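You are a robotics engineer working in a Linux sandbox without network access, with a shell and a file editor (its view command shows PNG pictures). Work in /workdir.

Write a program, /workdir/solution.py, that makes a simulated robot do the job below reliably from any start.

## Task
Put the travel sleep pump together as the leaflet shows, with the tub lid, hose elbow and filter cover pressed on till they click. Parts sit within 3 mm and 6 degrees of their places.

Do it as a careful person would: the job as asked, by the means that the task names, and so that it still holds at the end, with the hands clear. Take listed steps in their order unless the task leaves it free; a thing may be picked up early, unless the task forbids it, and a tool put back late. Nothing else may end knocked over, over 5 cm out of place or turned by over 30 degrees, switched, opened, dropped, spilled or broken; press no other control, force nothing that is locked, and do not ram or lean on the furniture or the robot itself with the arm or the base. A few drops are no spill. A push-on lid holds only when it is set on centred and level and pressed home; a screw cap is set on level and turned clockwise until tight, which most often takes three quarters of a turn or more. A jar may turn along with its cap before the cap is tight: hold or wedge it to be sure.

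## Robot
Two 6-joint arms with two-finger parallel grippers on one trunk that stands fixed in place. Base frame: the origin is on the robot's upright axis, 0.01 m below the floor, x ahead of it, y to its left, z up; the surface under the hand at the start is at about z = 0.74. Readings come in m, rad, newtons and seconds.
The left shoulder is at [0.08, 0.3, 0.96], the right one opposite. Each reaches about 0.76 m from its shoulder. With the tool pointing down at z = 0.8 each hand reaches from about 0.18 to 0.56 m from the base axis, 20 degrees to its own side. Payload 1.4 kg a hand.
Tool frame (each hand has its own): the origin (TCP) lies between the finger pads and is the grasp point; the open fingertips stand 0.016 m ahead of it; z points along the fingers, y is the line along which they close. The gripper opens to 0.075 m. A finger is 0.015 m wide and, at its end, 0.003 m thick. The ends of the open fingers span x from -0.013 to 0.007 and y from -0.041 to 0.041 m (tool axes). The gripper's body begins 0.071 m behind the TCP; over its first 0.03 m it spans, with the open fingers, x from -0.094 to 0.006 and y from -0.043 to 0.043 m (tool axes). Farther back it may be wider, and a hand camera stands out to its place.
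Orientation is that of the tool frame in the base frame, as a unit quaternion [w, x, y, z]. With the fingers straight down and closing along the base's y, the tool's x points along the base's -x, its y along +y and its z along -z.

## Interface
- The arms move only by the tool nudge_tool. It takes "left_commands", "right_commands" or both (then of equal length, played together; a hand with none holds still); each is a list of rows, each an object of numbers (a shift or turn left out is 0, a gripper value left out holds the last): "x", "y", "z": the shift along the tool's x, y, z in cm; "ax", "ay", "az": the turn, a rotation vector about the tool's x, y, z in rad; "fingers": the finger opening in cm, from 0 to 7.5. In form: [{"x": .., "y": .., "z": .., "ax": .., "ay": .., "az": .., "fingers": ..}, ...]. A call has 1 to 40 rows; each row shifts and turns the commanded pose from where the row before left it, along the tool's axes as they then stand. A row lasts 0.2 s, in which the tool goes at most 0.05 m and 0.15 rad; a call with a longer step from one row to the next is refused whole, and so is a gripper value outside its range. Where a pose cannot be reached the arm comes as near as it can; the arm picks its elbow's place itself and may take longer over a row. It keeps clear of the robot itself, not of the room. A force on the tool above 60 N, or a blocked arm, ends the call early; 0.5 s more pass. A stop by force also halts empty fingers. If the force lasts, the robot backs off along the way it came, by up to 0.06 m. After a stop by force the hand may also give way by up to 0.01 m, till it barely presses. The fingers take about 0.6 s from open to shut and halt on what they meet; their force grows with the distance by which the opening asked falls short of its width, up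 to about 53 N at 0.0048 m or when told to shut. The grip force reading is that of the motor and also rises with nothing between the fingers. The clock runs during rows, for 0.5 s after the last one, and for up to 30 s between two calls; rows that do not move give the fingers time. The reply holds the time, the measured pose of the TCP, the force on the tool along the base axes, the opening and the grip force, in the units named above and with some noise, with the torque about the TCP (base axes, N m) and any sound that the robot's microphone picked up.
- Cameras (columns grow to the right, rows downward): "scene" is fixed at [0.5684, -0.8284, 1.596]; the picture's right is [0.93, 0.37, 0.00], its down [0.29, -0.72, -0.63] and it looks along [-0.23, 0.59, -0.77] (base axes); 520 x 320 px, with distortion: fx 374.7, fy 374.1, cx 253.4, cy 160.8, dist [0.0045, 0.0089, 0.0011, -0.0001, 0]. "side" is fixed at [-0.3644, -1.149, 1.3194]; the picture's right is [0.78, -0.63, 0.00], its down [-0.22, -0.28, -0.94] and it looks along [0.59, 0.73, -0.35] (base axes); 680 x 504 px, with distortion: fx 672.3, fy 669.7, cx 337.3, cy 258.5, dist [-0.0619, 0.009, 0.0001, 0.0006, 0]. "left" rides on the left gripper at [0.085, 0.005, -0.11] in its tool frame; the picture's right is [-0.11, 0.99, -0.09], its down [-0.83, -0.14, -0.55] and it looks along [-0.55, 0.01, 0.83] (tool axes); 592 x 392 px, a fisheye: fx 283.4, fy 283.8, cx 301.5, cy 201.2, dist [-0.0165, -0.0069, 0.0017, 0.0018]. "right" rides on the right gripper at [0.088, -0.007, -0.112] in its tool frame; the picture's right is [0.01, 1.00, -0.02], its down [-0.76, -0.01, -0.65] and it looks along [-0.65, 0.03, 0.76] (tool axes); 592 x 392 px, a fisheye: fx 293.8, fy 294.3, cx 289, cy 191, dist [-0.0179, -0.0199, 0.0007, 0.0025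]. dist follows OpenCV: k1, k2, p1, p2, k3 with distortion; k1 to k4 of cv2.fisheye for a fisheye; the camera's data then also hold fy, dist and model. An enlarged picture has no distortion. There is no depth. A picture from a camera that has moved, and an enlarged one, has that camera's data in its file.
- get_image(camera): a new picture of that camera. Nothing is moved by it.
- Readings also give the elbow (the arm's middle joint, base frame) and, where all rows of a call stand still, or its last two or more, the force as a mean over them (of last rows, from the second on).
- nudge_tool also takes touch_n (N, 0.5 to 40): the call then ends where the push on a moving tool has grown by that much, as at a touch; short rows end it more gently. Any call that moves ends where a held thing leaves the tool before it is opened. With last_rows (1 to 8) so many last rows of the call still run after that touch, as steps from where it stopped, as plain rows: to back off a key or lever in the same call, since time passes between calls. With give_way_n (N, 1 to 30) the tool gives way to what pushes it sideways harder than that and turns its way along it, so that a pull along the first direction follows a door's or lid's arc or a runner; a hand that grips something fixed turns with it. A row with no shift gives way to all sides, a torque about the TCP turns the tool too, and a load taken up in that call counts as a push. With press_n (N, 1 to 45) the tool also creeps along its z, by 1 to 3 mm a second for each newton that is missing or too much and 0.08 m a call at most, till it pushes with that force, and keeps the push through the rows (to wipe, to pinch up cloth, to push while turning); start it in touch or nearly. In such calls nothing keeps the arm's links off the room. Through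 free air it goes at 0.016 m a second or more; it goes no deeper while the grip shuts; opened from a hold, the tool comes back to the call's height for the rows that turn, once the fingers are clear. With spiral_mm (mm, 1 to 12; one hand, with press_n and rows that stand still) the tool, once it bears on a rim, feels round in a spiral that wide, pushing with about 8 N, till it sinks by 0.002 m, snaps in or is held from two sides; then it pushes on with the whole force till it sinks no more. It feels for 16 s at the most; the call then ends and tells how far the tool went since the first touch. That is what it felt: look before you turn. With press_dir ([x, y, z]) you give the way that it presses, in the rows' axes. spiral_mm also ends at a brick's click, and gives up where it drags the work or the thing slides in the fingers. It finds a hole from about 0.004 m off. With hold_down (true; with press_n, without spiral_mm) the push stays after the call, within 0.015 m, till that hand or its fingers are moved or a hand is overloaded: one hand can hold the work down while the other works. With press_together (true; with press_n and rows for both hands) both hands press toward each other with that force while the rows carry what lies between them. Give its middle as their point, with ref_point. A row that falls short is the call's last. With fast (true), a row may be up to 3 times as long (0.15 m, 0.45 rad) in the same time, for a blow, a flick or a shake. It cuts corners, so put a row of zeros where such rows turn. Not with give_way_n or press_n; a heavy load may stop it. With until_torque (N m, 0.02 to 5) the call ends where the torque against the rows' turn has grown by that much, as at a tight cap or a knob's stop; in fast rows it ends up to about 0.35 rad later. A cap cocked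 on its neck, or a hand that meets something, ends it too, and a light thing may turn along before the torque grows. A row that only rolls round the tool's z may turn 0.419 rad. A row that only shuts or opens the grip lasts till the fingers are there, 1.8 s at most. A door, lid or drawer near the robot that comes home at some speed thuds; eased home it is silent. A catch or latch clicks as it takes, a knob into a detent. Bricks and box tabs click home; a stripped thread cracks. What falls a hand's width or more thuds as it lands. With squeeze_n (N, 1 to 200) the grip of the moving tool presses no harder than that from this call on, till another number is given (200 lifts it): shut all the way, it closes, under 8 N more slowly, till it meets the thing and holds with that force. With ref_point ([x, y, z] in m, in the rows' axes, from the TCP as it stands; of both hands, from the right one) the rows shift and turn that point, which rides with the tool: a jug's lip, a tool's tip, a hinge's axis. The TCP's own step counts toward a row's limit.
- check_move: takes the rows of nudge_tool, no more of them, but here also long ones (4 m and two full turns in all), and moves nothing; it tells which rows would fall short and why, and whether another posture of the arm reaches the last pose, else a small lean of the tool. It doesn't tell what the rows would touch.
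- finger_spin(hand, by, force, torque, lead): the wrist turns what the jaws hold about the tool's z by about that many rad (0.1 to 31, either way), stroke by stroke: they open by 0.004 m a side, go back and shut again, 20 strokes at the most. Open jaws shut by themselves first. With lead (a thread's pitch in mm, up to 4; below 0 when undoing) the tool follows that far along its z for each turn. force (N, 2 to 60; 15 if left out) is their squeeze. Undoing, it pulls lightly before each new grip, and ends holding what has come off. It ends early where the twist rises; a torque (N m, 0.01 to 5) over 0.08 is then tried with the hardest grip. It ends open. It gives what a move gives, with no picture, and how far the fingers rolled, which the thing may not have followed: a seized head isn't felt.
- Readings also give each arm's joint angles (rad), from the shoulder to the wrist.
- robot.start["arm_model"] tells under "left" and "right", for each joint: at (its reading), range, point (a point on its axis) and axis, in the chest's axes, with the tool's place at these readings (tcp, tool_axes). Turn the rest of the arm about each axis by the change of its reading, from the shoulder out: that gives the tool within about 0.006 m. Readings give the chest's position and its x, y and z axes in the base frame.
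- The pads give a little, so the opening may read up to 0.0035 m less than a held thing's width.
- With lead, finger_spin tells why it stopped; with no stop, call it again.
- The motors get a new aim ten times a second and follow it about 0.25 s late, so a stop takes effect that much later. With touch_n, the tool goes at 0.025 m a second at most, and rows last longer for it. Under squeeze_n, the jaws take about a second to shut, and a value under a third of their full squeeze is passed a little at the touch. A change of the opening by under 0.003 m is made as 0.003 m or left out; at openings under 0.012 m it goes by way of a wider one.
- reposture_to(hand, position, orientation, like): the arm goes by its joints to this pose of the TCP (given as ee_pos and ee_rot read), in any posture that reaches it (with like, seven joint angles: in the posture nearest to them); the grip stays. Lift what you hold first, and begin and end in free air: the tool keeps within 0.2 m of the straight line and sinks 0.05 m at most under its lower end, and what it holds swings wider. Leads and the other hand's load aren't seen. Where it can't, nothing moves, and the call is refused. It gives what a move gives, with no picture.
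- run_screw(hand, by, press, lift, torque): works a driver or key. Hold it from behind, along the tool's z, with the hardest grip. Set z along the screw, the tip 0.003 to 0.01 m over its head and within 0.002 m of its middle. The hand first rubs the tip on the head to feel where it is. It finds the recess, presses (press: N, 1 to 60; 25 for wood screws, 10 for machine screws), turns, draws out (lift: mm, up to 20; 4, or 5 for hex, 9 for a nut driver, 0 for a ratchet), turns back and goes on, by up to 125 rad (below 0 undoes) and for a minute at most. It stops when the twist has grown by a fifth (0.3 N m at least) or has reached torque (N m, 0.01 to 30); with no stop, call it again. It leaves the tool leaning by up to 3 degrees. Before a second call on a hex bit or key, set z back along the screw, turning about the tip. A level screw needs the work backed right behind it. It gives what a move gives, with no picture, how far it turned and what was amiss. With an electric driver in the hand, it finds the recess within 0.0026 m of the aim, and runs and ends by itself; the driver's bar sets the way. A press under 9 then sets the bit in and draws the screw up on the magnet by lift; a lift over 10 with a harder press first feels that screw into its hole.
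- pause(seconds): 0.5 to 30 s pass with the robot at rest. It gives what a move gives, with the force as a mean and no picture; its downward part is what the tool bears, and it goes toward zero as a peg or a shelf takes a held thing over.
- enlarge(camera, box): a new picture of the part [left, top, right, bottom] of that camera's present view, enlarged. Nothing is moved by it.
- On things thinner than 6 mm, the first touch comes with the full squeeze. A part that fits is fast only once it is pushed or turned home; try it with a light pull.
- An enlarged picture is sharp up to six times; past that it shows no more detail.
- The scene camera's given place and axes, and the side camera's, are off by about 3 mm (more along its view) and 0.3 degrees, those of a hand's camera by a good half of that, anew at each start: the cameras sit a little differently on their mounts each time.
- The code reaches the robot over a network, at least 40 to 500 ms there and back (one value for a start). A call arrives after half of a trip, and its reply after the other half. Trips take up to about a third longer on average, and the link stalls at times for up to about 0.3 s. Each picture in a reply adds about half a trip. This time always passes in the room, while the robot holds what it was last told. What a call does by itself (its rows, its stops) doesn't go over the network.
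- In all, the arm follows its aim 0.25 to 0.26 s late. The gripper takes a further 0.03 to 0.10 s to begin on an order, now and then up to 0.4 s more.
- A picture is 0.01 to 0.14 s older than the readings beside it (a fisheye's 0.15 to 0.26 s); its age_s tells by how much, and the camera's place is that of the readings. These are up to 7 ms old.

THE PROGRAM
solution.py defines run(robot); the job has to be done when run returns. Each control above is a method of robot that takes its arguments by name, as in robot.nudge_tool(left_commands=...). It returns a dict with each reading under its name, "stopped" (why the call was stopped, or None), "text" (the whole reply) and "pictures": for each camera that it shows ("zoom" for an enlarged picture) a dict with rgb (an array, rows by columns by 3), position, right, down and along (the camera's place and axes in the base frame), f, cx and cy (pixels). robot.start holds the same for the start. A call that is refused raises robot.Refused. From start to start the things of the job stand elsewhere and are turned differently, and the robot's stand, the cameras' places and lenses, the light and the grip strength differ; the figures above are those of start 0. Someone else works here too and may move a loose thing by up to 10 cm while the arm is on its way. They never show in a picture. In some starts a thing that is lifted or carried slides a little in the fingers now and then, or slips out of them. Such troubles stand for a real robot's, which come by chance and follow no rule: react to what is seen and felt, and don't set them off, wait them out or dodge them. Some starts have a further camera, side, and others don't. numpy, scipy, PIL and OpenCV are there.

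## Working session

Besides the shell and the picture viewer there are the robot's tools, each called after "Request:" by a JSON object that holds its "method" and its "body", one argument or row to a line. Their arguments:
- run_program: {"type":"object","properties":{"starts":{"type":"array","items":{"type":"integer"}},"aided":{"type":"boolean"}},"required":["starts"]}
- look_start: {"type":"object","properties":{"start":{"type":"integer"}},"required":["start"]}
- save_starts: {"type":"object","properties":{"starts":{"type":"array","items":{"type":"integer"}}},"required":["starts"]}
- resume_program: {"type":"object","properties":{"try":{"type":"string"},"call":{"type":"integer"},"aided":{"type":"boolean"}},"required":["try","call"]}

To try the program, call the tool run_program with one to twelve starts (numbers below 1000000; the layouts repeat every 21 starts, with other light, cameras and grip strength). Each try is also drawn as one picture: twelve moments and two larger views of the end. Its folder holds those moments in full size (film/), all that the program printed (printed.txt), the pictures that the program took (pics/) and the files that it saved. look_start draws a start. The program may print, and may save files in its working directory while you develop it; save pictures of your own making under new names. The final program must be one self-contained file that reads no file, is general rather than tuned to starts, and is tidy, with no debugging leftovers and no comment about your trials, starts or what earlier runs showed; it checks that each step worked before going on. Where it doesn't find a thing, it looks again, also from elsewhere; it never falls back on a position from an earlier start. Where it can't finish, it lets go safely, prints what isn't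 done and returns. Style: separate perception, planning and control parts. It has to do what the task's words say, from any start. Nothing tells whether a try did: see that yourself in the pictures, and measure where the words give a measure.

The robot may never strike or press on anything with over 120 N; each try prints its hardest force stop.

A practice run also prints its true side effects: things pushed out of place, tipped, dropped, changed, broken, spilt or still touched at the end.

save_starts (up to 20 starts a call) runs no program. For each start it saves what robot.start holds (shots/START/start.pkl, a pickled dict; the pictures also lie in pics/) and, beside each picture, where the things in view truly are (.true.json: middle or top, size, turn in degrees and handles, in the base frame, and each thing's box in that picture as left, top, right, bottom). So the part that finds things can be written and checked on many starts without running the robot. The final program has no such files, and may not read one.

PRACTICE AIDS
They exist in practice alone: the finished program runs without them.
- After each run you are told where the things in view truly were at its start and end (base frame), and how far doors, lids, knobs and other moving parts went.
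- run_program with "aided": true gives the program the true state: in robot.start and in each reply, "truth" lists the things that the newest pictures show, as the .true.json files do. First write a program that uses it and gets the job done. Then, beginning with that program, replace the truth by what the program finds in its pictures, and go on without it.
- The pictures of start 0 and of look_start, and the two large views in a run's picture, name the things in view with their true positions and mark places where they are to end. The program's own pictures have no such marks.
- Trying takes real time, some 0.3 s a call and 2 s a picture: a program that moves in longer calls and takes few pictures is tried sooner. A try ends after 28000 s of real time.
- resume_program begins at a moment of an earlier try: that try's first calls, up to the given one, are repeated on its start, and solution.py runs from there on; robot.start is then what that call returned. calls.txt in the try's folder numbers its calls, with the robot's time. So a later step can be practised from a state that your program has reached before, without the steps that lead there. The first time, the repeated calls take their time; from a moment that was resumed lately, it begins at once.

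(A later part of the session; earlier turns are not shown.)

View /workdir/view/sc0.png

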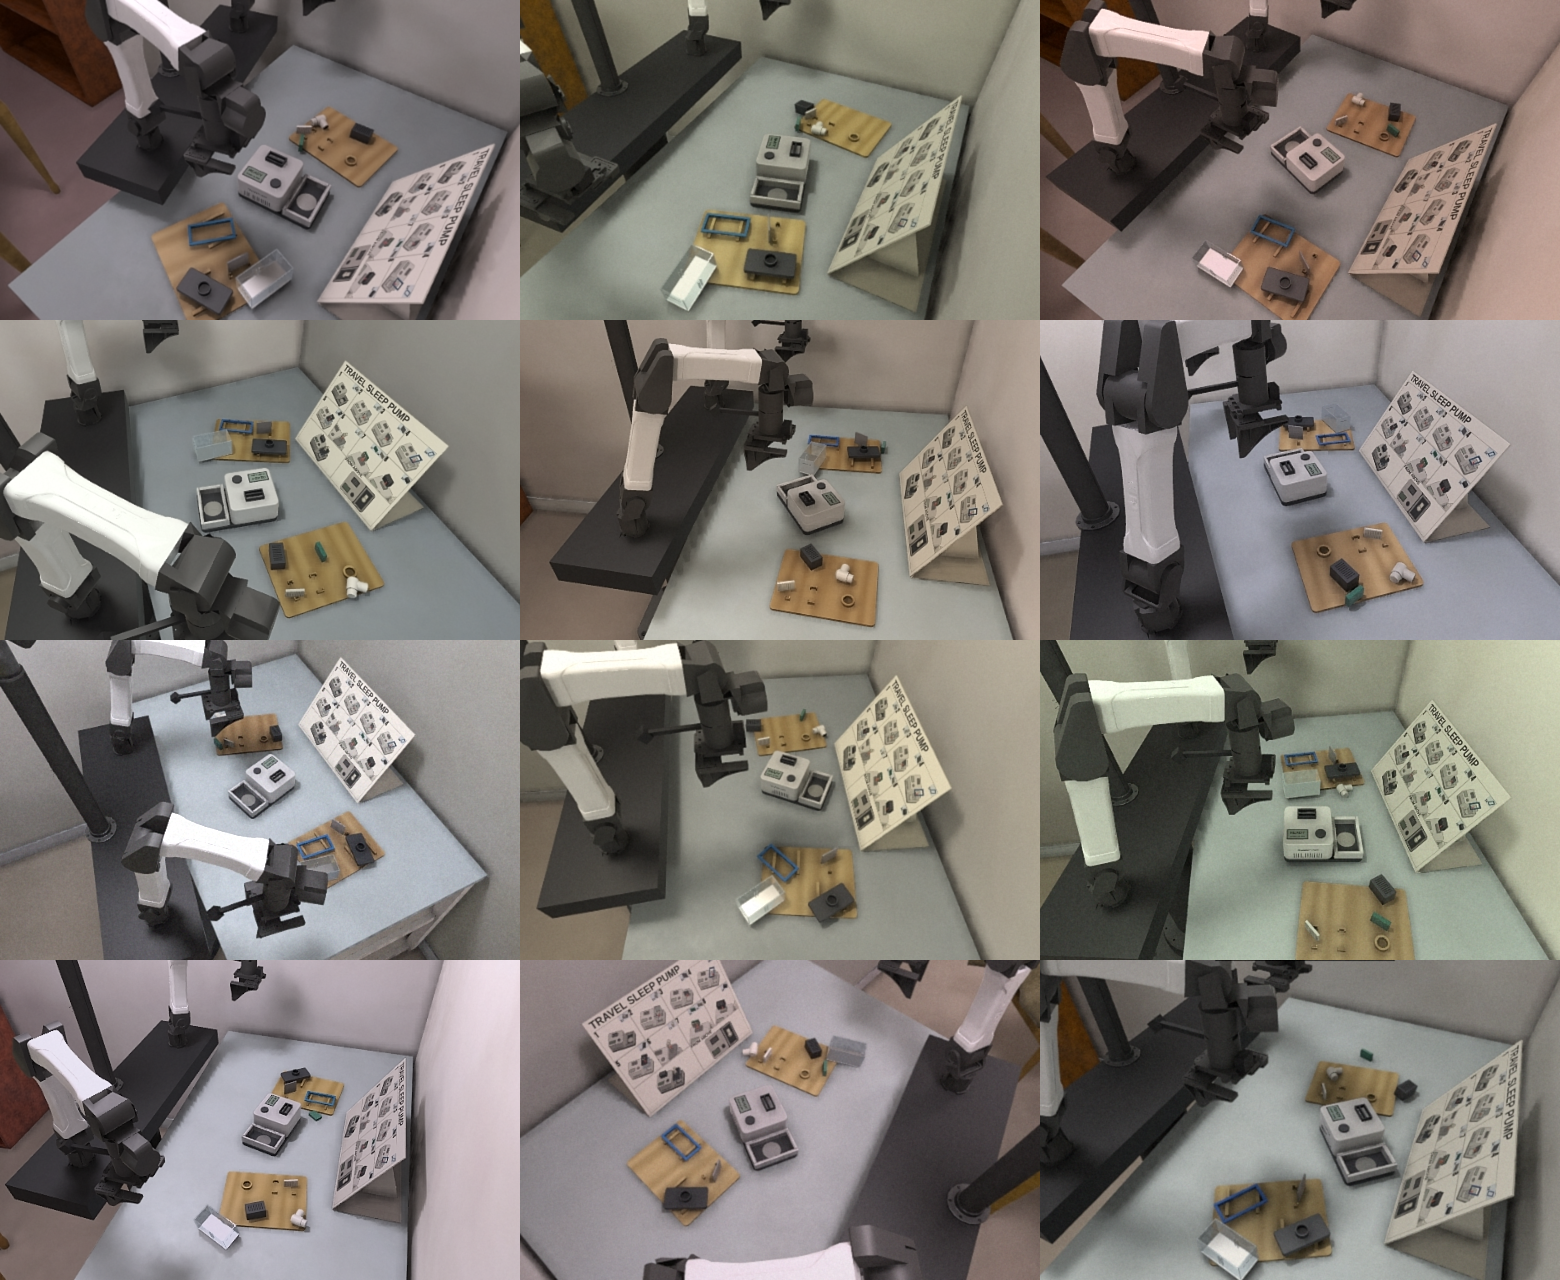

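```bash
cd /workdir; cat > solution.py <<'E'
import numpy as np, pickle, cv2
def run(robot):
    print(robot.start['truth'])
    def z(cam,box,name):
        r=robot.enlarge(camera=cam,box=box)
        p=r['pictures']['zoom']
        print(name,{k:(v if k!='rgb' else v.shape) for k,v in p.items()}, r['text'][:300], list(r.keys()))
        cv2.imwrite(name+'.png',p['rgb'][...,::-1])
    z('scene',[315,45,480,220],'leaf')
    z('scene',[335,50,415,130],'leaf1')
    z('scene',[390,85,475,165],'leaf2')
    z('scene',[315,100,395,180],'leaf3')
    z('scene',[365,130,445,215],'leaf4')
    z('scene',[215,120,300,195],'pump')
    z('scene',[245,195,390,300],'board')
    z('scene',[235,80,320,135],'board2')
E
```

```text
(no output)
```

Request:
{"method": "run_program", "body": {
  "starts": [5],
  "aided": true
}}

```text
start 5: the program ran to its end; ended at 5 s after 8 calls; force stops 0; side effects: none; picture: runs/003_start5/film.png
truly, at the start (base frame, m): travel sleep pump middle [0.447, 0.105, 0.775], turned 88.0 degrees; water tub middle [0.703, 0.343, 0.766], turned -176.0 degrees; baffle middle [0.534, 0.311, 0.762], turned 144.0 degrees; tub seal middle [0.643, 0.241, 0.749], turned 78.0 degrees; pleated filter middle [0.543, -0.194, 0.751], turned -33.0 degrees; coarse filter middle [0.418, -0.332, 0.751], turned -164.0 degrees; tub lid middle [0.571, 0.381, 0.763], turned 69.0 degrees; hose elbow middle [0.541, -0.325, 0.749], turned -59.0 degrees; filter cover middle [0.421, -0.278, 0.753], turned -75.0 degrees; parts board middle [0.466, -0.242, 0.737], turned 83.0 degrees
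truly, at the end (base frame, m): travel sleep pump middle [0.447, 0.105, 0.775], turned 88.0 degrees; water tub middle [0.703, 0.343, 0.766], turned -176.0 degrees; baffle middle [0.534, 0.311, 0.762], turned 144.0 degrees; tub seal middle [0.643, 0.241, 0.749], turned 78.0 degrees; pleated filter middle [0.543, -0.194, 0.751], turned -33.0 degrees; coarse filter middle [0.418, -0.332, 0.751], turned -164.0 degrees; tub lid middle [0.571, 0.381, 0.763], turned 69.0 degrees; hose elbow middle [0.541, -0.325, 0.749], turned -59.0 degrees; filter cover middle [0.421, -0.278, 0.753], turned -75.0 degrees; parts board middle [0.466, -0.242, 0.737], turned 83.0 degrees
topped', 'text', '4.00 times; it has an f, cx and cy of its own', 'truth', 'pictures']
leaf2 {'position': array([ 0.1623, -0.7062,  1.4152]), 'right': array([ 0.9242, -0.3819,  0.    ]), 'down': array([-0.2321, -0.5617, -0.7941]), 'along': array([ 0.3032,  0.734 , -0.6077]), 'f': 1460.3, 'cx': -398.7, 'cy': 279.0, 'age_s': 0.062, 'rgb': (321, 520, 3)} 4.01 times; it has an f, cx and cy of its own ['stopped', 'text', '4.01 times; it has an f, cx and cy of its own', 'truth', 'pictures']
leaf3 {'position': array([ 0.1623, -0.7062,  1.4152]), 'right': array([ 0.9242, -0.3819,  0.    ]), 'down': array([-0.2321, -0.5617, -0.7941]), 'along': array([ 0.3032,  0.734 , -0.6077]), 'f': 1460.3, 'cx': -88.7, 'cy': 218.7, 'age_s': 0.076, 'rgb': (321, 520, 3)} 4.01 times; it has an f, cx and cy of its own ['stopped', 'text', '4.01 times; it has an f, cx and cy of its own', 'truth', 'pictures']
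leaf4 {'position': array([ 0.1623, -0.7062,  1.4152]), 'right': array([ 0.9242, -0.3819,  0.    ]), 'down': array([-0.2321, -0.5617, -0.7941]), 'along': array([ 0.3032,  0.734 , -0.6077]), 'f': 1374.2, 'cx': -256.1, 'cy': 92.6, 'age_s': 0.091, 'rgb': (321, 520, 3)} 3.77 times; it has an f, cx and cy of its own ['stopped', 'text', '3.77 times; it has an f, cx and cy of its own', 'truth', 'pictures']
pump {'position': array([ 0.1623, -0.7062,  1.4152]), 'right': array([ 0.9242, -0.3819,  0.    ]), 'down': array([-0.2321, -0.5617, -0.7941]), 'along': array([ 0.3032,  0.734 , -0.6077]), 'f': 1556.1, 'cx': 304.4, 'cy': 147.7, 'age_s': 0.085, 'rgb': (321, 520, 3)} 4.27 times; it has an f, cx and cy of its own ['stopped', 'text', '4.27 times; it has an f, cx and cy of its own', 'truth', 'pictures']
board {'position': array([ 0.1623, -0.7062,  1.4152]), 'right': array([ 0.9242, -0.3819,  0.    ]), 'down': array([-0.2321, -0.5617, -0.7941]), 'along': array([ 0.3032,  0.734 , -0.6077]), 'f': 1112.1, 'cx': 109.0, 'cy': -123.8, 'age_s': 0.066, 'rgb': (321, 520, 3)} 3.05 times; it has an f, cx and cy of its own ['stopped', 'text', '3.05 times; it has an f, cx and cy of its own', 'truth', 'pictures']
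board2 {'position': array([ 0.1623, -0.7062,  1.4152]), 'right': array([ 0.9242, -0.3819,  0.    ]), 'down': array([-0.2321, -0.5617, -0.7941]), 'along': array([ 0.3032,  0.734 , -0.6077]), 'f': 2122.9, 'cx': 204.1, 'cy': 434.8, 'age_s': 0.08, 'rgb': (321, 520, 3)} 5.82 times; it has an f, cx and cy of its own ['stopped', 'text', '5.82 times; it has an f, cx and cy of its own', 'truth', 'pictures']
```

```bash
cd /workdir; ls -R runs/003_start5 | head -60; head -c 2500 runs/003_start5/printed.txt; cat runs/003_start5/calls.txt
cat > dev/mont.py <<'E'
import sys,cv2,numpy as np
def mont(ims,cols,out=None,scale=1):
    ims=[cv2.imread(i) if isinstance(i,str) else i for i in ims]
    h=max(i.shape[0] for i in ims);w=max(i.shape[1] for i in ims)
    ims=[cv2.copyMakeBorder(i,0,h-i.shape[0],0,w-i.shape[1],cv2.BORDER_CONSTANT) for i in ims]
    while len(ims)%cols: ims.append(ims[0]*0)
    m=np.vstack([np.hstack(ims[i:i+cols]) for i in range(0,len(ims),cols)])
    if scale!=1:m=cv2.resize(m,None,fx=scale,fy=scale,interpolation=cv2.INTER_CUBIC if scale>1 else cv2.INTER_AREA)
    if out: cv2.imwrite(out,m)
    return m
if __name__=='__main__':
    mont(sys.argv[4:],int(sys.argv[2]),sys.argv[1],float(sys.argv[3]))
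E
cd runs/003_start5; f=$(find . -name leaf.png); d=$(dirname $f); python3 ../../dev/mont.py /workdir/view/a.png 2 1.5 $d/leaf[1-4].png $d/pump.png $d/board2.png
```

```text
runs/003_start5:
board.png
board2.png
calls.txt
film
film.png
leaf.png
leaf1.png
leaf2.png
leaf3.png
leaf4.png
pics
printed.txt
pump.png
solution.py

runs/003_start5/film:
00_0s.png
01_0s.png
02_0s.png
03_0s.png
04_0s.png
05_0s.png
06_5s.png
07_5s.png
08_5s.png
09_5s.png
10_5s.png
11_5s.png

runs/003_start5/pics:
000_left.json
000_left.png
000_right.json
000_right.png
000_scene.json
000_scene.png
000_side.json
000_side.png
001_zoom.json
001_zoom.png
002_zoom.json
002_zoom.png
003_zoom.json
003_zoom.png
004_zoom.json
004_zoom.png
005_zoom.json
005_zoom.png
006_zoom.json
006_zoom.png
007_zoom.json
007_zoom.png
008_zoom.json
008_zoom.png
[{'name': 'travel sleep pump', 'centre': [0.447, 0.105, 0.775], 'size': [0.211, 0.134, 0.093], 'yaw': 88.0, 'tilt': 0, 'foot_top_z': [0.728, 0.821]}, {'name': 'water tub', 'centre': [0.703, 0.343, 0.766], 'size': [0.057, 0.111, 0.059], 'yaw': -176.0, 'tilt': 0, 'foot_top_z': [0.736, 0.796]}, {'name': 'baffle', 'centre': [0.534, 0.311, 0.762], 'size': [0.051, 0.003, 0.05], 'yaw': 144.0, 'tilt': 0, 'foot_top_z': [0.736, 0.787]}, {'name': 'tub seal', 'centre': [0.643, 0.241, 0.749], 'size': [0.057, 0.111, 0.009], 'yaw': 78.0, 'tilt': 0, 'foot_top_z': [0.744, 0.753]}, {'name': 'pleated filter', 'centre': [0.543, -0.194, 0.751], 'size': [0.043, 0.006, 0.03], 'yaw': -33.0, 'tilt': 0, 'foot_top_z': [0.736, 0.766]}, {'name': 'coarse filter', 'centre': [0.418, -0.332, 0.751], 'size': [0.043, 0.011, 0.03], 'yaw': -164.0, 'tilt': 0, 'foot_top_z': [0.736, 0.766]}, {'name': 'tub lid', 'centre': [0.571, 0.381, 0.763], 'size': [0.057, 0.111, 0.03], 'yaw': 69.0, 'tilt': 0, 'foot_top_z':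 [0.748, 0.778]}, {'name': 'hose elbow', 'centre': [0.541, -0.325, 0.749], 'size': [0.027, 0.047, 0.045], 'yaw': -59.0, 'tilt': 90, 'foot_top_z': [0.734, 0.764]}, {'name': 'filter cover', 'centre': [0.421, -0.278, 0.753], 'size': [0.057, 0.036, 0.034], 'yaw': -75.0, 'tilt': 0, 'foot_top_z': [0.736, 0.77]}, {'name': 'parts board', 'centre': [0.466, -0.242, 0.737], 'size': [0.198, 0.257, 0.018], 'yaw': 83.0, 'tilt': 0, 'foot_top_z': [0.728, 0.746]}]
leaf {'position': array([ 0.1623, -0.7062,  1.4152]), 'right': array([ 0.9242, -0.3819,  0.    ]), 'down': array([-0.2321, -0.5617, -0.7941]), 'along': array([ 0.3032,  0.734 , -0.6077]), 'f': 667.2, 'cx': 24.0, 'cy': 200.9, 'age_s': 0.077, 'rgb': (321, 520, 3)} 1.83 times; it has an f, cx and cy of its own ['stopped', 'text', '1.83 times; it has an f, cx and cy of its own', 'truth', 'pictures']
leaf1 {'position': array([ 0.1623, -0.7062,  1.4152]), 'right': array([ 0.9242, -0.3819,  0.    ]), 'down': array([-0.2321, -0.5617, -0.7941]), 'along': array([ 0.3032,  0.734 , -0.6077]), 'f': 1458.8, 'cx': -168.2, 'cy': 419.0, 'age_s': 0.091, 'rgb': (321, 520, 3)} 4.00 times; it has an f, cx and cy of its own ['stopped', 'text', '4.00 times; it has an f, cx and cy of its own', 'truth', 'pictures']
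leaf2 {'position': array([ 0.1623, -0.7062,  1.4152]), 'right': array([ 0.9242, -0.3819,  0.    ]), 'down': array([-0.2321, -0.5617, -0.7941]), 'along': array([ 0.3032,  0.734 , -0.6077]), 'f': 1460.3, 'cx': -398.7, 'cy': 279.0, 'age_s': 0.062, 'rgb': (321, 5201 0.2 s enlarge
2 0.8 s enlarge
3 1.4 s enlarge
4 2.0 s enlarge
5 2.5 s enlarge
6 3.2 s enlarge
7 3.8 s enlarge
8 4.4 s enlarge
```

View /workdir/view/a.png

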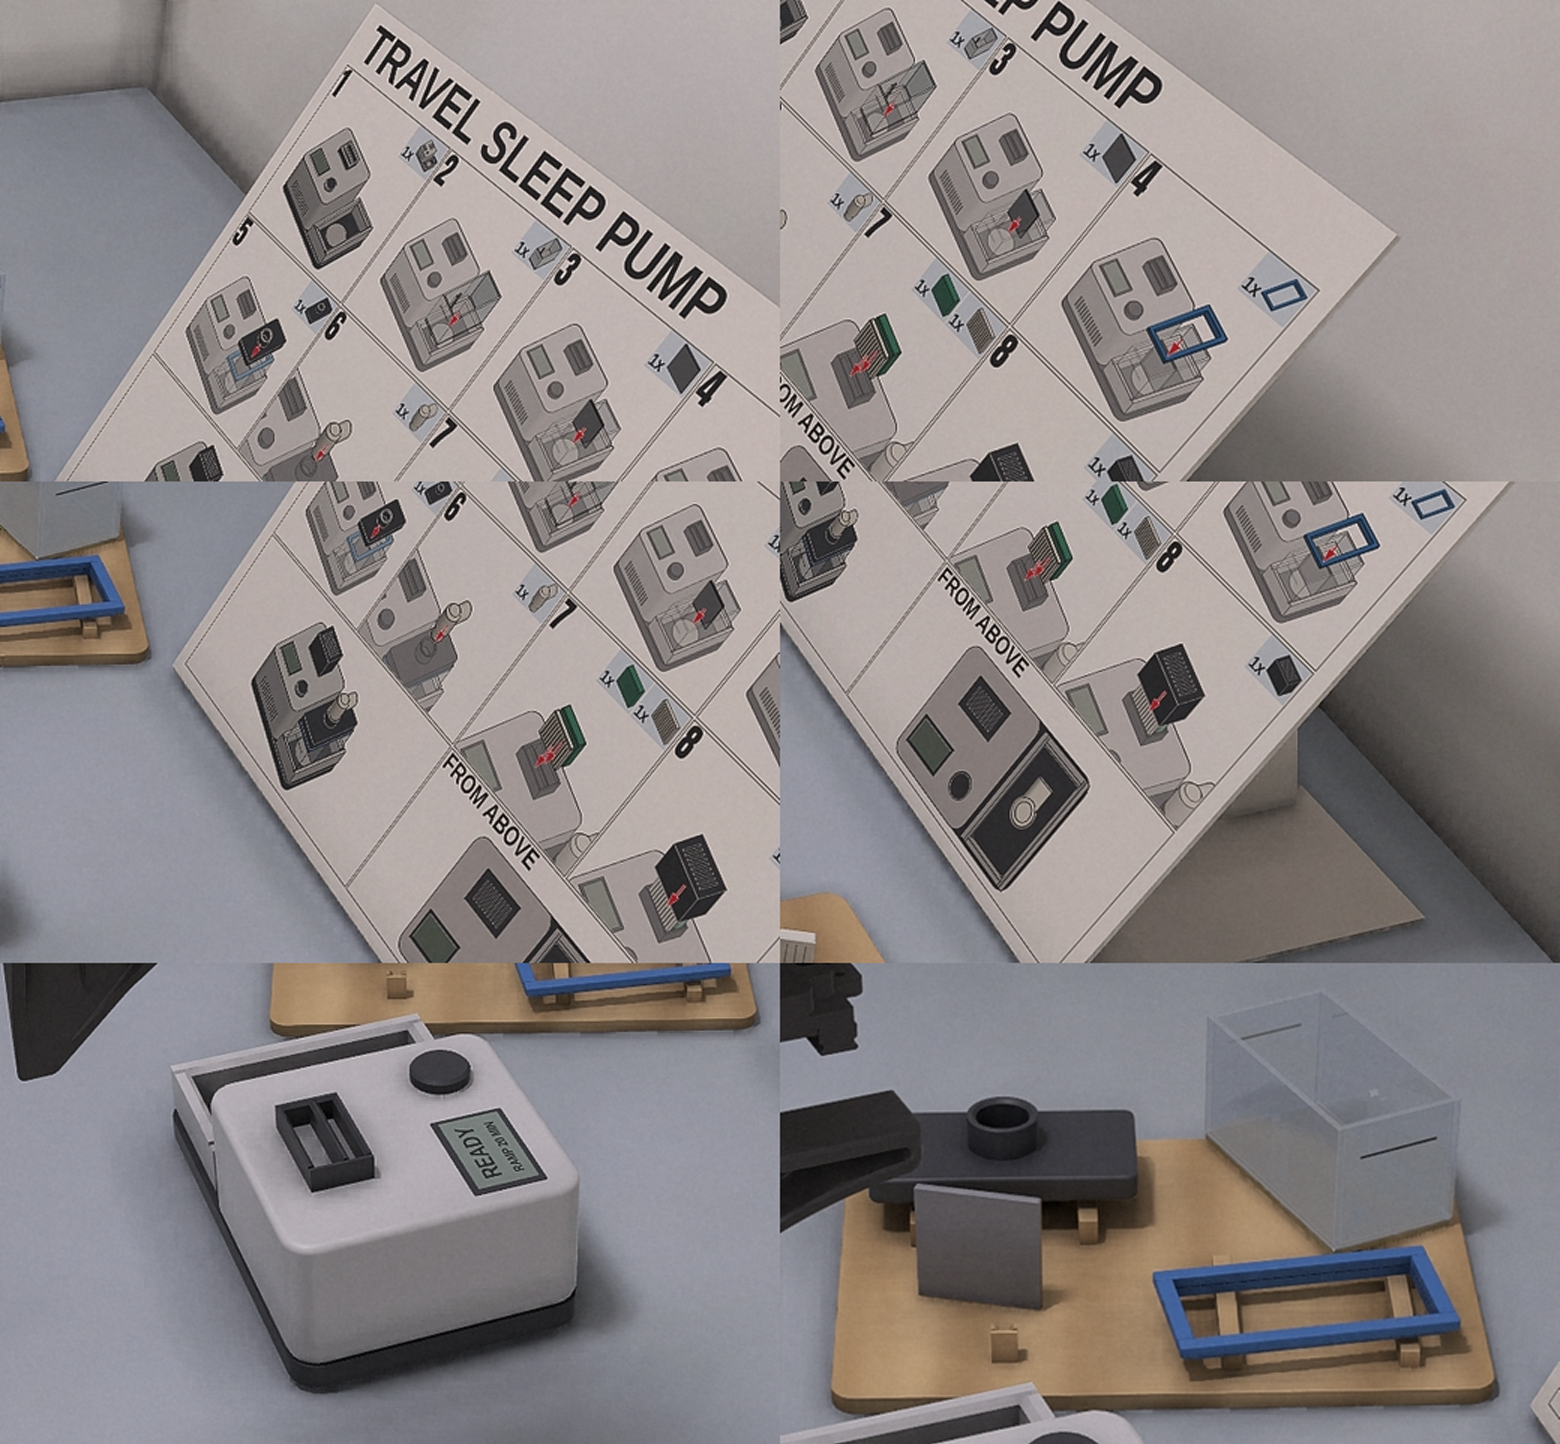

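```bash
cd /workdir
python3 - <<'E'
import cv2,numpy as np,sys
sys.path.insert(0,'dev')
from mont import mont
mont([f'/workdir/shots/{s}/pics/000_side.png' for s in range(20)],5,'/workdir/view/a.png',0.45)
import pickle
for s in range(0,24):
    d=pickle.load(open(f'shots/{s}/start.pkl','rb'))
    p=d['pictures']
    print(s,d['left_ee_pos'],d['right_ee_pos'],p['scene']['position'],p['scene']['f'],p['side']['position'],p['side']['f'])
E
```

```text
0 [0.3058, 0.2994, 0.9936] [0.29, -0.3867, 0.9924] [ 0.5684 -0.8284  1.596 ] 374.7 [-0.3644 -1.149   1.3194] 672.3
1 [0.2596, 0.4636, 0.9714] [0.2605, -0.4594, 0.971] [ 0.7903 -0.73    1.4891] 386.4 [-0.1935 -1.1118  1.1798] 652.5
2 [0.2563, 0.4685, 0.985] [0.3041, -0.1376, 0.9859] [ 0.7468 -0.5005  1.6284] 344.9 [-0.1619 -1.0089  1.3303] 672.3
3 [0.2723, 0.4428, 1.0099] [0.2462, -0.4777, 0.9725] [ 0.3041 -0.6923  1.5857] 372.9 [ 0.0838 -1.2442  1.1352] 659.1
4 [0.2641, 0.461, 0.9803] [0.3132, -0.1159, 0.9813] [ 0.5812 -0.9967  1.631 ] 446.3 [ 0.1934 -0.7907  1.1987] 653.6
5 [0.2401, 0.4893, 0.9789] [0.2654, -0.0663, 1.0156] [ 0.1623 -0.7062  1.4152] 364.5 [ 0.4421 -1.5791  1.3678] 672.3
6 [0.3407, 0.1992, 0.9731] [0.2792, -0.4393, 0.9727] [ 0.1902 -0.7805  1.9146] 428.9 [ 0.7859 -0.7911  1.2958] 600.5
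7 [0.2943, 0.4068, 0.9695] [0.3004, -0.2559, 1.0184] [ 0.38   -0.7688  1.5688] 343.1 [-0.0403 -1.2144  1.3129] 652.5
8 [0.2645, 0.4552, 1.0307] [0.3082, -0.1272, 0.9915] [ 0.4789 -0.6596  1.5245] 340.0 [ 0.1543 -1.4906  1.5072] 679.0
9 [0.2321, 0.491, 1.0042] [0.283, -0.4273, 0.9686] [ 0.7958 -0.9246  1.771 ] 433.2 [-0.0967 -1.4448  1.5628] 665.7
10 [0.2727, 0.4456, 0.9679] [0.2476, -0.4775, 0.9682] [0.1998 0.4638 1.7094] 411.7 [ 0.5954 -0.9686  1.2158] 672.3
11 [0.2838, 0.1776, 1.0219] [0.3187, -0.1024, 0.9731] [ 0.7311 -0.5556  1.4835] 402.1 [ 0.1902 -1.0849  1.3071] 672.3
12 [0.2634, 0.4587, 0.9836] [0.3098, -0.1223, 0.9843] [ 0.6566 -0.7282  1.5008] 356.2 [-0.0846 -0.6661  1.3008] 637.5
13 [0.3428, 0.2738, 0.9851] [0.2977, -0.4039, 0.9832] [ 0.102  -0.9946  2.2172] 433.2 [ 0.4872 -0.8275  1.2525] 644.8
14 [0.3061, 0.3778, 1.003] [0.2825, -0.2761, 1.0265] [ 0.5023 -0.8161  1.603 ] 350.9 [-0.16   -1.1747  1.459 ] 659.1
15 [0.3004, 0.1451, 1.0175] [0.2658, -0.452, 1.0106] [ 0.2695 -0.733   1.5239] 377.8 [ 0.2161 -1.2783  1.1162] 652.5
16 [0.281, 0.436, 0.9907] [0.2381, -0.4873, 0.991] [ 0.3091 -0.6182  1.6854] 350.4 [ 0.3086 -1.2877  1.2281] 672.3
17 [0.2874, 0.4189, 0.9811] [0.2909, -0.1631, 1.0273] [ 0.1564 -0.798   1.4532] 382.4 [-0.3739 -1.0288  1.1491] 679.0
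18 [0.2929, 0.4087, 0.9737] [0.2995, -0.258, 0.9747] [-0.3056 -1.3692  1.7625] 441.9 [-0.0198 -0.8566  1.2476] 629.3
19 [0.2923, 0.4091, 0.9681] [0.3249, -0.224, 0.97] [ 0.714  -0.6613  1.5725] 372.0 [ 0.     -0.8195  1.1071] 635.2
20 [0.3089, 0.1287, 1.0107] [0.2459, -0.4852, 0.9825] [ 0.228  -0.5804  1.6558] 381.7 [ 0.6752 -1.2077  1.437 ] 672.3
21 [0.3058, 0.2989, 0.993] [0.1583, -0.5419, 0.9919] [ 0.5843 -0.9441  1.4476] 403.3 [ 0.2106 -0.0996  1.8613] 526.6
22 [0.2598, 0.4643, 0.9715] [0.2612, -0.4601, 0.9709] [ 0.738  -0.6563  1.5965] 378.7 [-0.48   -0.8756  1.1827] 665.7
23 [0.2544, 0.4656, 1.027] [0.3033, -0.1393, 0.9862] [ 0.5221 -0.9245  1.7807] 437.5 [-0.062  -0.6599  1.2805] 639.4
```

View /workdir/view/a.png

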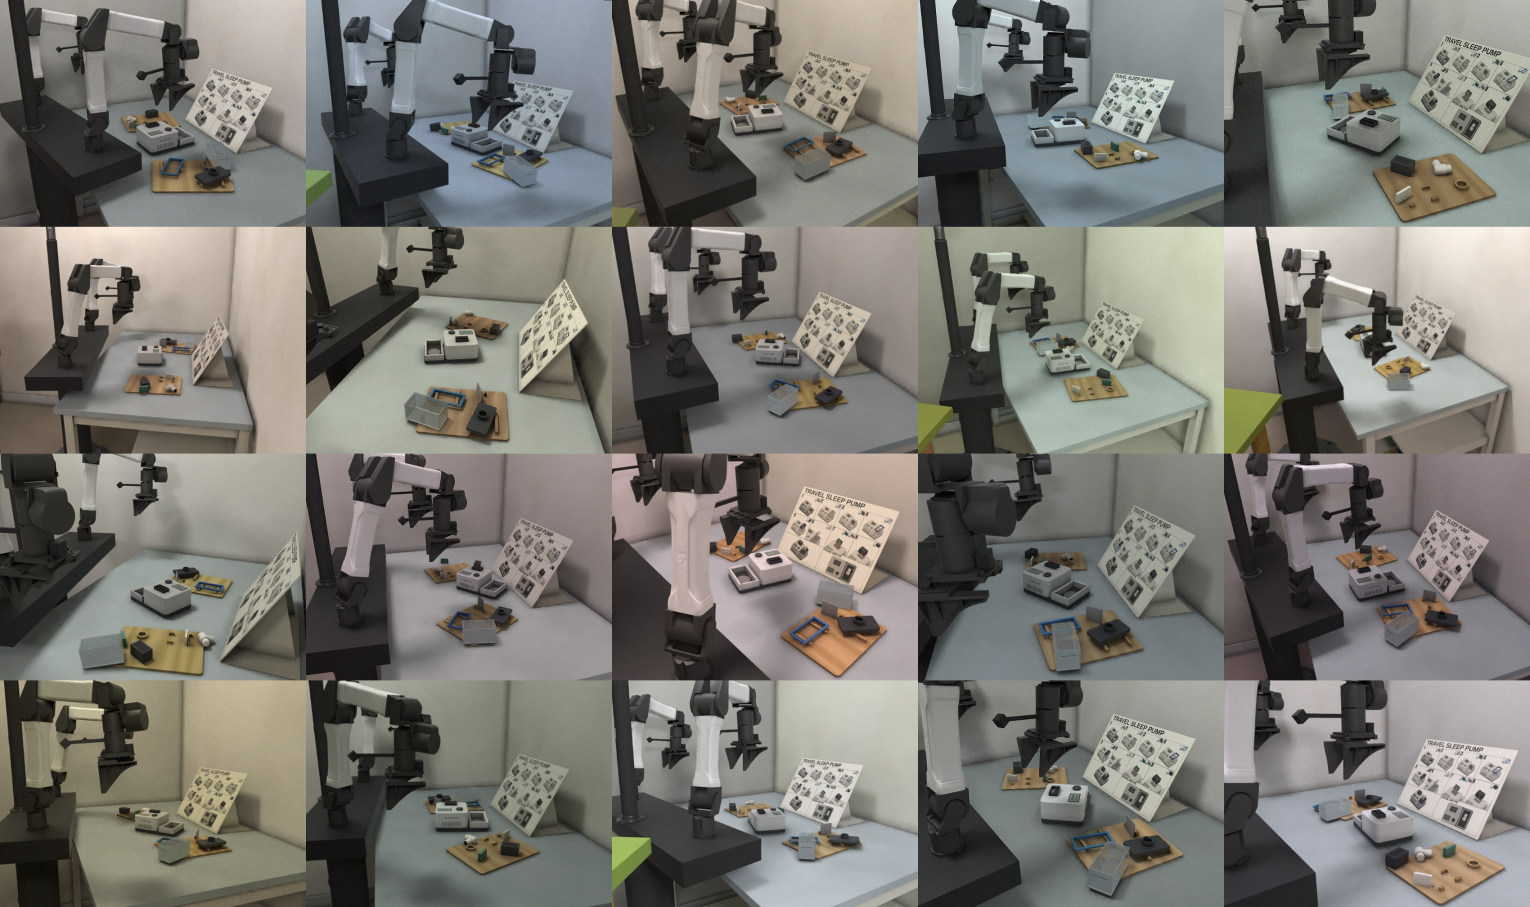

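Request:
{"method": "look_start", "body": {
  "start": 1000
}}

```text
clock: 0.0
left_ee_pos: [0.2941, 0.261, 0.985]
left_ee_rot: [-0.004, 0.003, 1.0, -0.003]
left_wrist_force: [-0.5, -0.7, 0.0]
left_moment: [0.03, 0.0, -0.03]
left_opening: 0.0749
left_grasp_force: 0.1
left_joint angles: [0.136, 0.038, 0.0, 1.768, 1.342, 1.566, 0.131]
left_elbow: [0.0901, 0.2958, 1.2239]
right_ee_pos: [0.2969, -0.4037, 1.0116]
right_ee_rot: [-0.001, 0.004, 1.0, -0.004]
right_wrist_force: [-0.6, 0.0, 0.1]
right_moment: [-0.01, 0.02, 0.03]
right_opening: 0.0749
right_grasp_force: 0.0
right_joint angles: [-0.349, 0.11, 0.0, 1.585, 1.447, 1.58, -0.342]
right_elbow: [0.106, -0.317, 1.222]
chest position: [0.0001, -0.0, 0.9602]
chest axes: [[1.0, 0.0, 0.0], [0.0, 1.0, 0.0], [0.0, 0.0, 1.0]]
pictures: runs/004_start1000/pics/000_scene.png, runs/004_start1000/pics/000_right.png, runs/004_start1000/pics/000_left.png, runs/004_start1000/pics/000_side.png
```

```bash
cd /workdir; cat > solution.py <<'E'
import numpy as np, pickle, cv2, time, os, sys
from scipy.spatial.transform import Rotation as Rot
def run(robot):
    print(os.getcwd(), os.path.exists('/workdir/dev/mont.py'), os.cpu_count(), sys.version)
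    def show(tag,r,t):
        print(tag,'%.2fs'%(time.time()-t),r.get('clock'),r.get('right_ee_pos'),r.get('right_ee_rot'),r.get('right_wrist_force'),r.get('right_joint angles'),r['stopped'],list(r.get('pictures',{})))
    def n(tag,rows,**k):
        t=time.time(); r=robot.nudge_tool(right_commands=rows,**k); show(tag,r,t); return r
    show('start',robot.start,time.time())
    r=n('zero',[{}]); print(r['text'])
    n('zero',[{}])
    n('x-10',[{'x':-2}]*5)
    n('zero',[{}])
    for i in range(5): n('x+1mm',[{'x':0.1}])
    for i in range(5): n('y+1mm',[{'y':0.1}])
    for i in range(5): n('z+1mm',[{'z':0.1}])
    for i in range(5): n('z-1mm',[{'z':-0.1}])
    t=time.time(); r=robot.pause(seconds=1); show('pause',r,t); print(r['text'])
    t=time.time(); r=robot.check_move(right_commands=[{'x':-30}]); print(time.time()-t,r)
    t=time.time(); r=robot.check_move(right_commands=[{'x':0}]); print(time.time()-t,r)
    t=time.time(); r=robot.get_image(camera='right'); print(time.time()-t,r['text'],list(r))
    t=time.time(); r=robot.enlarge(camera='right',box=[150,100,450,300]); print(time.time()-t,r['text'],{k:(v if k!='rgb' else v.shape) for k,v in r['pictures']['zoom'].items()})
    t=time.time(); r=robot.enlarge(camera='right',box=[350,30,550,200]); print(time.time()-t,r['text'],{k:(v if k!='rgb' else v.shape) for k,v in r['pictures']['zoom'].items()})
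    t=time.time(); r=robot.enlarge(camera='right',box=[0,0,592,392]); print(time.time()-t,r['text'],{k:(v if k!='rgb' else v.shape) for k,v in r['pictures']['zoom'].items()})
    t=time.time(); r=robot.reposture_to(hand='right',position=[0.4,-0.3,0.95],orientation=[0,0,1,0]); show('rep',r,t); print(r['text'])
E
```

```text
(no output)
```

Request:
{"method": "run_program", "body": {
  "starts": [0]
}}

```text
start 0: the program ran to its end; ended at 23 s after 32 calls; force stops 0; side effects: none; picture: runs/005_start0/film.png
truly, at the start (base frame, m): travel sleep pump middle [0.428, -0.25, 0.788], turned -9.0 degrees; water tub middle [0.469, -0.509, 0.779], turned -32.0 degrees; baffle middle [0.397, -0.495, 0.774], turned 50.0 degrees; tub seal middle [0.3, -0.438, 0.759], turned -58.0 degrees; pleated filter middle [0.411, -0.012, 0.763], turned -159.0 degrees; coarse filter middle [0.42, -0.068, 0.763], turned 100.0 degrees; tub lid middle [0.353, -0.582, 0.776], turned -97.0 degrees; hose elbow middle [0.449, 0.039, 0.761], turned -45.0 degrees; filter cover middle [0.581, 0.037, 0.766], turned -10.0 degrees; parts board middle [0.325, -0.503, 0.751], turned -129.0 degrees
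truly, at the end (base frame, m): travel sleep pump middle [0.428, -0.25, 0.788], turned -9.0 degrees; water tub middle [0.469, -0.509, 0.779], turned -32.0 degrees; baffle middle [0.397, -0.495, 0.774], turned 50.0 degrees; tub seal middle [0.3, -0.438, 0.759], turned -58.0 degrees; pleated filter middle [0.411, -0.012, 0.763], turned -159.0 degrees; coarse filter middle [0.42, -0.068, 0.763], turned 100.0 degrees; tub lid middle [0.353, -0.582, 0.776], turned -97.0 degrees; hose elbow middle [0.449, 0.039, 0.761], turned -45.0 degrees; filter cover middle [0.581, 0.037, 0.766], turned -10.0 degrees; parts board middle [0.325, -0.503, 0.751], turned -129.0 degrees; leaflet middle [0.74, -0.324, 0.872], turned -105.0 degrees; parts board middle [0.535, -0.005, 0.749], turned -113.0 degrees
.0001, 0.0001, 0.9601]
chest axes: [[1.0, 0.0, 0.0], [0.0, 1.0, 0.0], [0.0, 0.0, 1.0]]
0.10073637962341309 {'stopped': None, 'text': 'right hand would fall short: row 1 (row 1: joint 4 at its end (1 is at the shoulder); short by 0.268 m and 0.0 rad; no clear posture reaches the last pose from here)', 'right hand would fall short': 'row 1 (row 1: joint 4 at its end (1 is at the shoulder); short by 0.268 m and 0.0 rad; no clear posture reaches the last pose from here)', 'pictures': {}}
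0.06836676597595215 {'stopped': None, 'text': 'every row is in reach', 'every row is in reach': '', 'pictures': {}}
0.6898393630981445 taken ['stopped', 'text', 'taken', 'pictures']
0.5813467502593994 1.68 times; it has an f, cx and cy of its own {'position': array([ 0.2998, -0.3897,  1.1038]), 'right': array([-0.0173,  0.9996,  0.0247]), 'down': array([ 0.7644, -0.0027,  0.6447]), 'along': array([ 0.6445,  0.0301, -0.764 ]), 'f': 492.8, 'cx': 268.9, 'cy': 276.0, 'age_s': 0.209, 'rgb': (592, 592, 3)}
0.5653073787689209 1.42 times; it has an f, cx and cy of its own {'position': array([ 0.2998, -0.3897,  1.1038]), 'right': array([-0.0173,  0.9996,  0.0247]), 'down': array([ 0.7644, -0.0027,  0.6447]), 'along': array([ 0.6445,  0.0301, -0.764 ]), 'f': 416.0, 'cx': -87.9, 'cy': 495.8, 'age_s': 0.195, 'rgb': (592, 592, 3)}
0.5216641426086426 0.47 times; it has an f, cx and cy of its own {'position': array([ 0.2998, -0.3897,  1.1038]), 'right': array([-0.0173,  0.9996,  0.0247]), 'down': array([ 0.7644, -0.0027,  0.6447]), 'along': array([ 0.6445,  0.0301, -0.764 ]), 'f': 138.0, 'cx': 295.8, 'cy': 295.8, 'age_s': 0.181, 'rgb': (592, 592, 3)}
rep 0.52s 22.7 [0.3999, -0.3008, 0.9508] [0.001, -0.001, 1.0, 0.001] [1.6, -1.3, 2.7] [-0.002, 0.435, 0.0, 1.408, 1.297, 1.569, -0.005] None []
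clock: 22.7
left_ee_pos: [0.3058, 0.2995, 0.9936]
left_ee_rot: [-0.003, 0.002, 1.0, -0.004]
left_wrist_force: [1.5, 0.2, -0.5]
left_moment: [-0.01, 0.03, 0.04]
left_opening: 0.075
left_grasp_force: 0.0
left_joint angles: [-0.002, 0.073, 0.0, 1.698, 1.377, 1.564, -0.005]
left_elbow: [0.0991, 0.3, 1.223]
right_ee_pos: [0.3999, -0.3008, 0.9508]
right_ee_rot: [0.001, -0.001, 1.0, 0.001]
right_wrist_force: [1.6, -1.3, 2.7]
right_moment: [-0.06, 0.04, 0.06]
right_opening: 0.075
right_grasp_force: 0.1
right_joint angles: [-0.002, 0.435, 0.0, 1.408, 1.297, 1.569, -0.005]
right_elbow: [0.191, -0.3001, 1.199]
chest position: [-0.0001, 0.0001, 0.9601]
chest axes: [[1.0, 0.0, 0.0], [0.0, 1.0, 0.0], [0.0, 0.0, 1.0]]
```

```bash
cd /workdir; grep -v '^left_\|^right_\|^chest' runs/005_start0/printed.txt | head -34 | cut -c1-220; pip list 2>/dev/null | head -40; which gcc cc g++
```

```text
/workdir/runs/005_start0 True 2 3.13.15 (main, Aug  5 2026, 12:25:43) [GCC 15.3.0]
start 0.00s 0.0 [0.29, -0.3867, 0.9924] [-0.004, -0.002, 1.0, 0.0] [-0.2, 0.0, -0.2] [-0.304, 0.065, 0.0, 1.71, 1.374, 1.574, -0.309] None ['scene', 'right', 'left', 'side']
zero 0.40s 0.8 [0.2899, -0.3867, 0.9924] [-0.004, -0.002, 1.0, 0.0] [-0.1, -0.4, 0.1] [-0.304, 0.065, 0.0, 1.71, 1.374, 1.574, -0.309] None []
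clock: 0.8
right joints allow a turn about the tool's z of: [2.443, -1.745]
zero 0.39s 1.6 [0.2899, -0.3867, 0.9924] [-0.004, -0.002, 1.0, 0.0] [0.4, 0.1, -0.7] [-0.304, 0.065, 0.0, 1.71, 1.374, 1.574, -0.309] None []
x-10 0.86s 3.1 [0.3911, -0.387, 0.9917] [-0.003, -0.004, 1.0, -0.001] [-5.8, 0.6, -2.3] [-0.227, 0.457, 0.0, 1.215, 1.475, 1.573, -0.236] None []
zero 0.40s 3.9 [0.3913, -0.387, 0.9917] [-0.003, -0.004, 1.0, -0.001] [-4.7, 0.8, -2.1] [-0.227, 0.457, 0.0, 1.215, 1.475, 1.573, -0.236] None []
x+1mm 0.39s 4.7 [0.3907, -0.3869, 0.9914] [-0.003, -0.004, 1.0, 0.0] [2.6, -0.3, 0.9] [-0.227, 0.456, 0.0, 1.218, 1.473, 1.573, -0.236] None []
x+1mm 0.35s 5.5 [0.3903, -0.3872, 0.9917] [-0.003, -0.004, 1.0, 0.0] [4.2, -1.2, 0.6] [-0.227, 0.456, 0.0, 1.218, 1.475, 1.573, -0.236] None []
x+1mm 0.60s 6.3 [0.3883, -0.3867, 0.9921] [-0.004, -0.004, 1.0, 0.0] [4.5, -1.7, 1.4] [-0.227, 0.447, 0.0, 1.23, 1.473, 1.573, -0.234] None []
x+1mm 0.38s 7.1 [0.3865, -0.3867, 0.9916] [-0.005, -0.004, 1.0, 0.0] [5.9, -2.2, 2.0] [-0.227, 0.442, 0.0, 1.239, 1.471, 1.573, -0.234] None []
x+1mm 0.39s 7.8 [0.3854, -0.3869, 0.9921] [-0.005, -0.003, 1.0, 0.0] [5.1, -0.5, 1.2] [-0.229, 0.438, 0.0, 1.243, 1.471, 1.573, -0.236] None []
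y+1mm 0.38s 8.6 [0.3847, -0.3858, 0.991] [-0.007, -0.004, 1.0, 0.001] [0.2, 0.3, 0.7] [-0.227, 0.435, 0.0, 1.251, 1.47, 1.573, -0.234] None []
y+1mm 0.38s 9.4 [0.3841, -0.3846, 0.9907] [-0.007, -0.004, 1.0, 0.001] [4.3, -1.6, 1.6] [-0.225, 0.433, 0.0, 1.257, 1.466, 1.573, -0.232] None []
y+1mm 0.36s 10.2 [0.3839, -0.3839, 0.99] [-0.007, -0.004, 1.0, 0.001] [5.0, -1.6, 0.6] [-0.222, 0.429, 0.0, 1.262, 1.463, 1.573, -0.23] None []
y+1mm 0.40s 11.0 [0.3848, -0.3831, 0.9904] [-0.006, -0.004, 1.0, 0.0] [-1.9, -0.2, -1.8] [-0.22, 0.431, 0.0, 1.258, 1.464, 1.573, -0.229] None []
y+1mm 0.56s 11.8 [0.3847, -0.3818, 0.9903] [-0.006, -0.004, 1.0, 0.0] [2.8, -1.6, 1.6] [-0.216, 0.431, 0.0, 1.262, 1.463, 1.573, -0.225] None []
z+1mm 0.38s 12.6 [0.3846, -0.3812, 0.9896] [-0.007, -0.004, 1.0, 0.001] [3.5, -1.0, 2.2] [-0.215, 0.429, 0.0, 1.264, 1.461, 1.573, -0.222] None []
z+1mm 0.38s 13.3 [0.3847, -0.3812, 0.9891] [-0.007, -0.004, 1.0, 0.001] [3.1, -1.0, 1.5] [-0.215, 0.431, 0.0, 1.265, 1.459, 1.573, -0.222] None []
z+1mm 0.40s 14.1 [0.3849, -0.381, 0.9886] [-0.007, -0.004, 1.0, 0.001] [3.4, -1.6, 1.4] [-0.215, 0.431, 0.0, 1.267, 1.457, 1.573, -0.222] None []
z+1mm 0.39s 14.9 [0.384, -0.3811, 0.9871] [-0.007, -0.003, 1.0, 0.001] [4.7, -1.2, 1.4] [-0.215, 0.428, 0.0, 1.278, 1.45, 1.573, -0.223] None []
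z+1mm 0.38s 15.7 [0.3838, -0.3819, 0.9863] [-0.007, -0.003, 1.0, 0.001] [6.3, -1.1, 1.8] [-0.218, 0.426, 0.0, 1.283, 1.445, 1.573, -0.223] None []
z-1mm 0.38s 16.5 [0.3851, -0.3817, 0.9874] [-0.004, -0.003, 1.0, 0.0] [0.1, 0.1, -1.0] [-0.216, 0.428, 0.0, 1.276, 1.447, 1.573, -0.223] None []
z-1mm 0.62s 17.2 [0.3852, -0.3819, 0.9875] [-0.004, -0.003, 1.0, 0.0] [-0.9, 0.6, -1.7] [-0.216, 0.428, 0.0, 1.276, 1.447, 1.573, -0.223] None []
z-1mm 0.41s 18.0 [0.3855, -0.3821, 0.9888] [-0.003, -0.003, 1.0, 0.0] [-1.9, 0.4, -1.4] [-0.216, 0.428, 0.0, 1.271, 1.45, 1.573, -0.223] None []
z-1mm 0.40s 18.8 [0.386, -0.3815, 0.9909] [-0.003, -0.003, 1.0, -0.001] [-3.1, -0.6, -1.5] [-0.216, 0.428, 0.0, 1.26, 1.459, 1.573, -0.222] None []
z-1mm 0.40s 19.6 [0.3858, -0.3814, 0.991] [-0.003, -0.003, 1.0, -0.001] [0.1, -0.6, -1.2] [-0.216, 0.428, 0.0, 1.26, 1.459, 1.573, -0.223] None []
pause 0.73s 21.2 [0.3858, -0.3814, 0.991] [-0.003, -0.003, 1.0, -0.001] [-0.3, 1.0, -0.7] [-0.216, 0.428, 0.0, 1.26, 1.459, 1.573, -0.223] None []
clock: 21.2
0.10073637962341309 {'stopped': None, 'text': 'right hand would fall short: row 1 (row 1: joint 4 at its end (1 is at the shoulder); short by 0.268 m and 0.0 rad; no clear posture reaches the last pose from here)', 'righ
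0.06836676597595215 {'stopped': None, 'text': 'every row is in reach', 'every row is in reach': '', 'pictures': {}}
0.6898393630981445 taken ['stopped', 'text', 'taken', 'pictures']
0.5813467502593994 1.68 times; it has an f, cx and cy of its own {'position': array([ 0.2998, -0.3897,  1.1038]), 'right': array([-0.0173,  0.9996,  0.0247]), 'down': array([ 0.7644, -0.0027,  0.6447]), 'along': array([ 
which: no gcc in (/usr/local/sbin:/usr/local/bin:/usr/sbin:/usr/bin:/sbin:/bin)
which: no cc in (/usr/local/sbin:/usr/local/bin:/usr/sbin:/usr/bin:/sbin:/bin)
which: no g++ in (/usr/local/sbin:/usr/local/bin:/usr/sbin:/usr/bin:/sbin:/bin)
```

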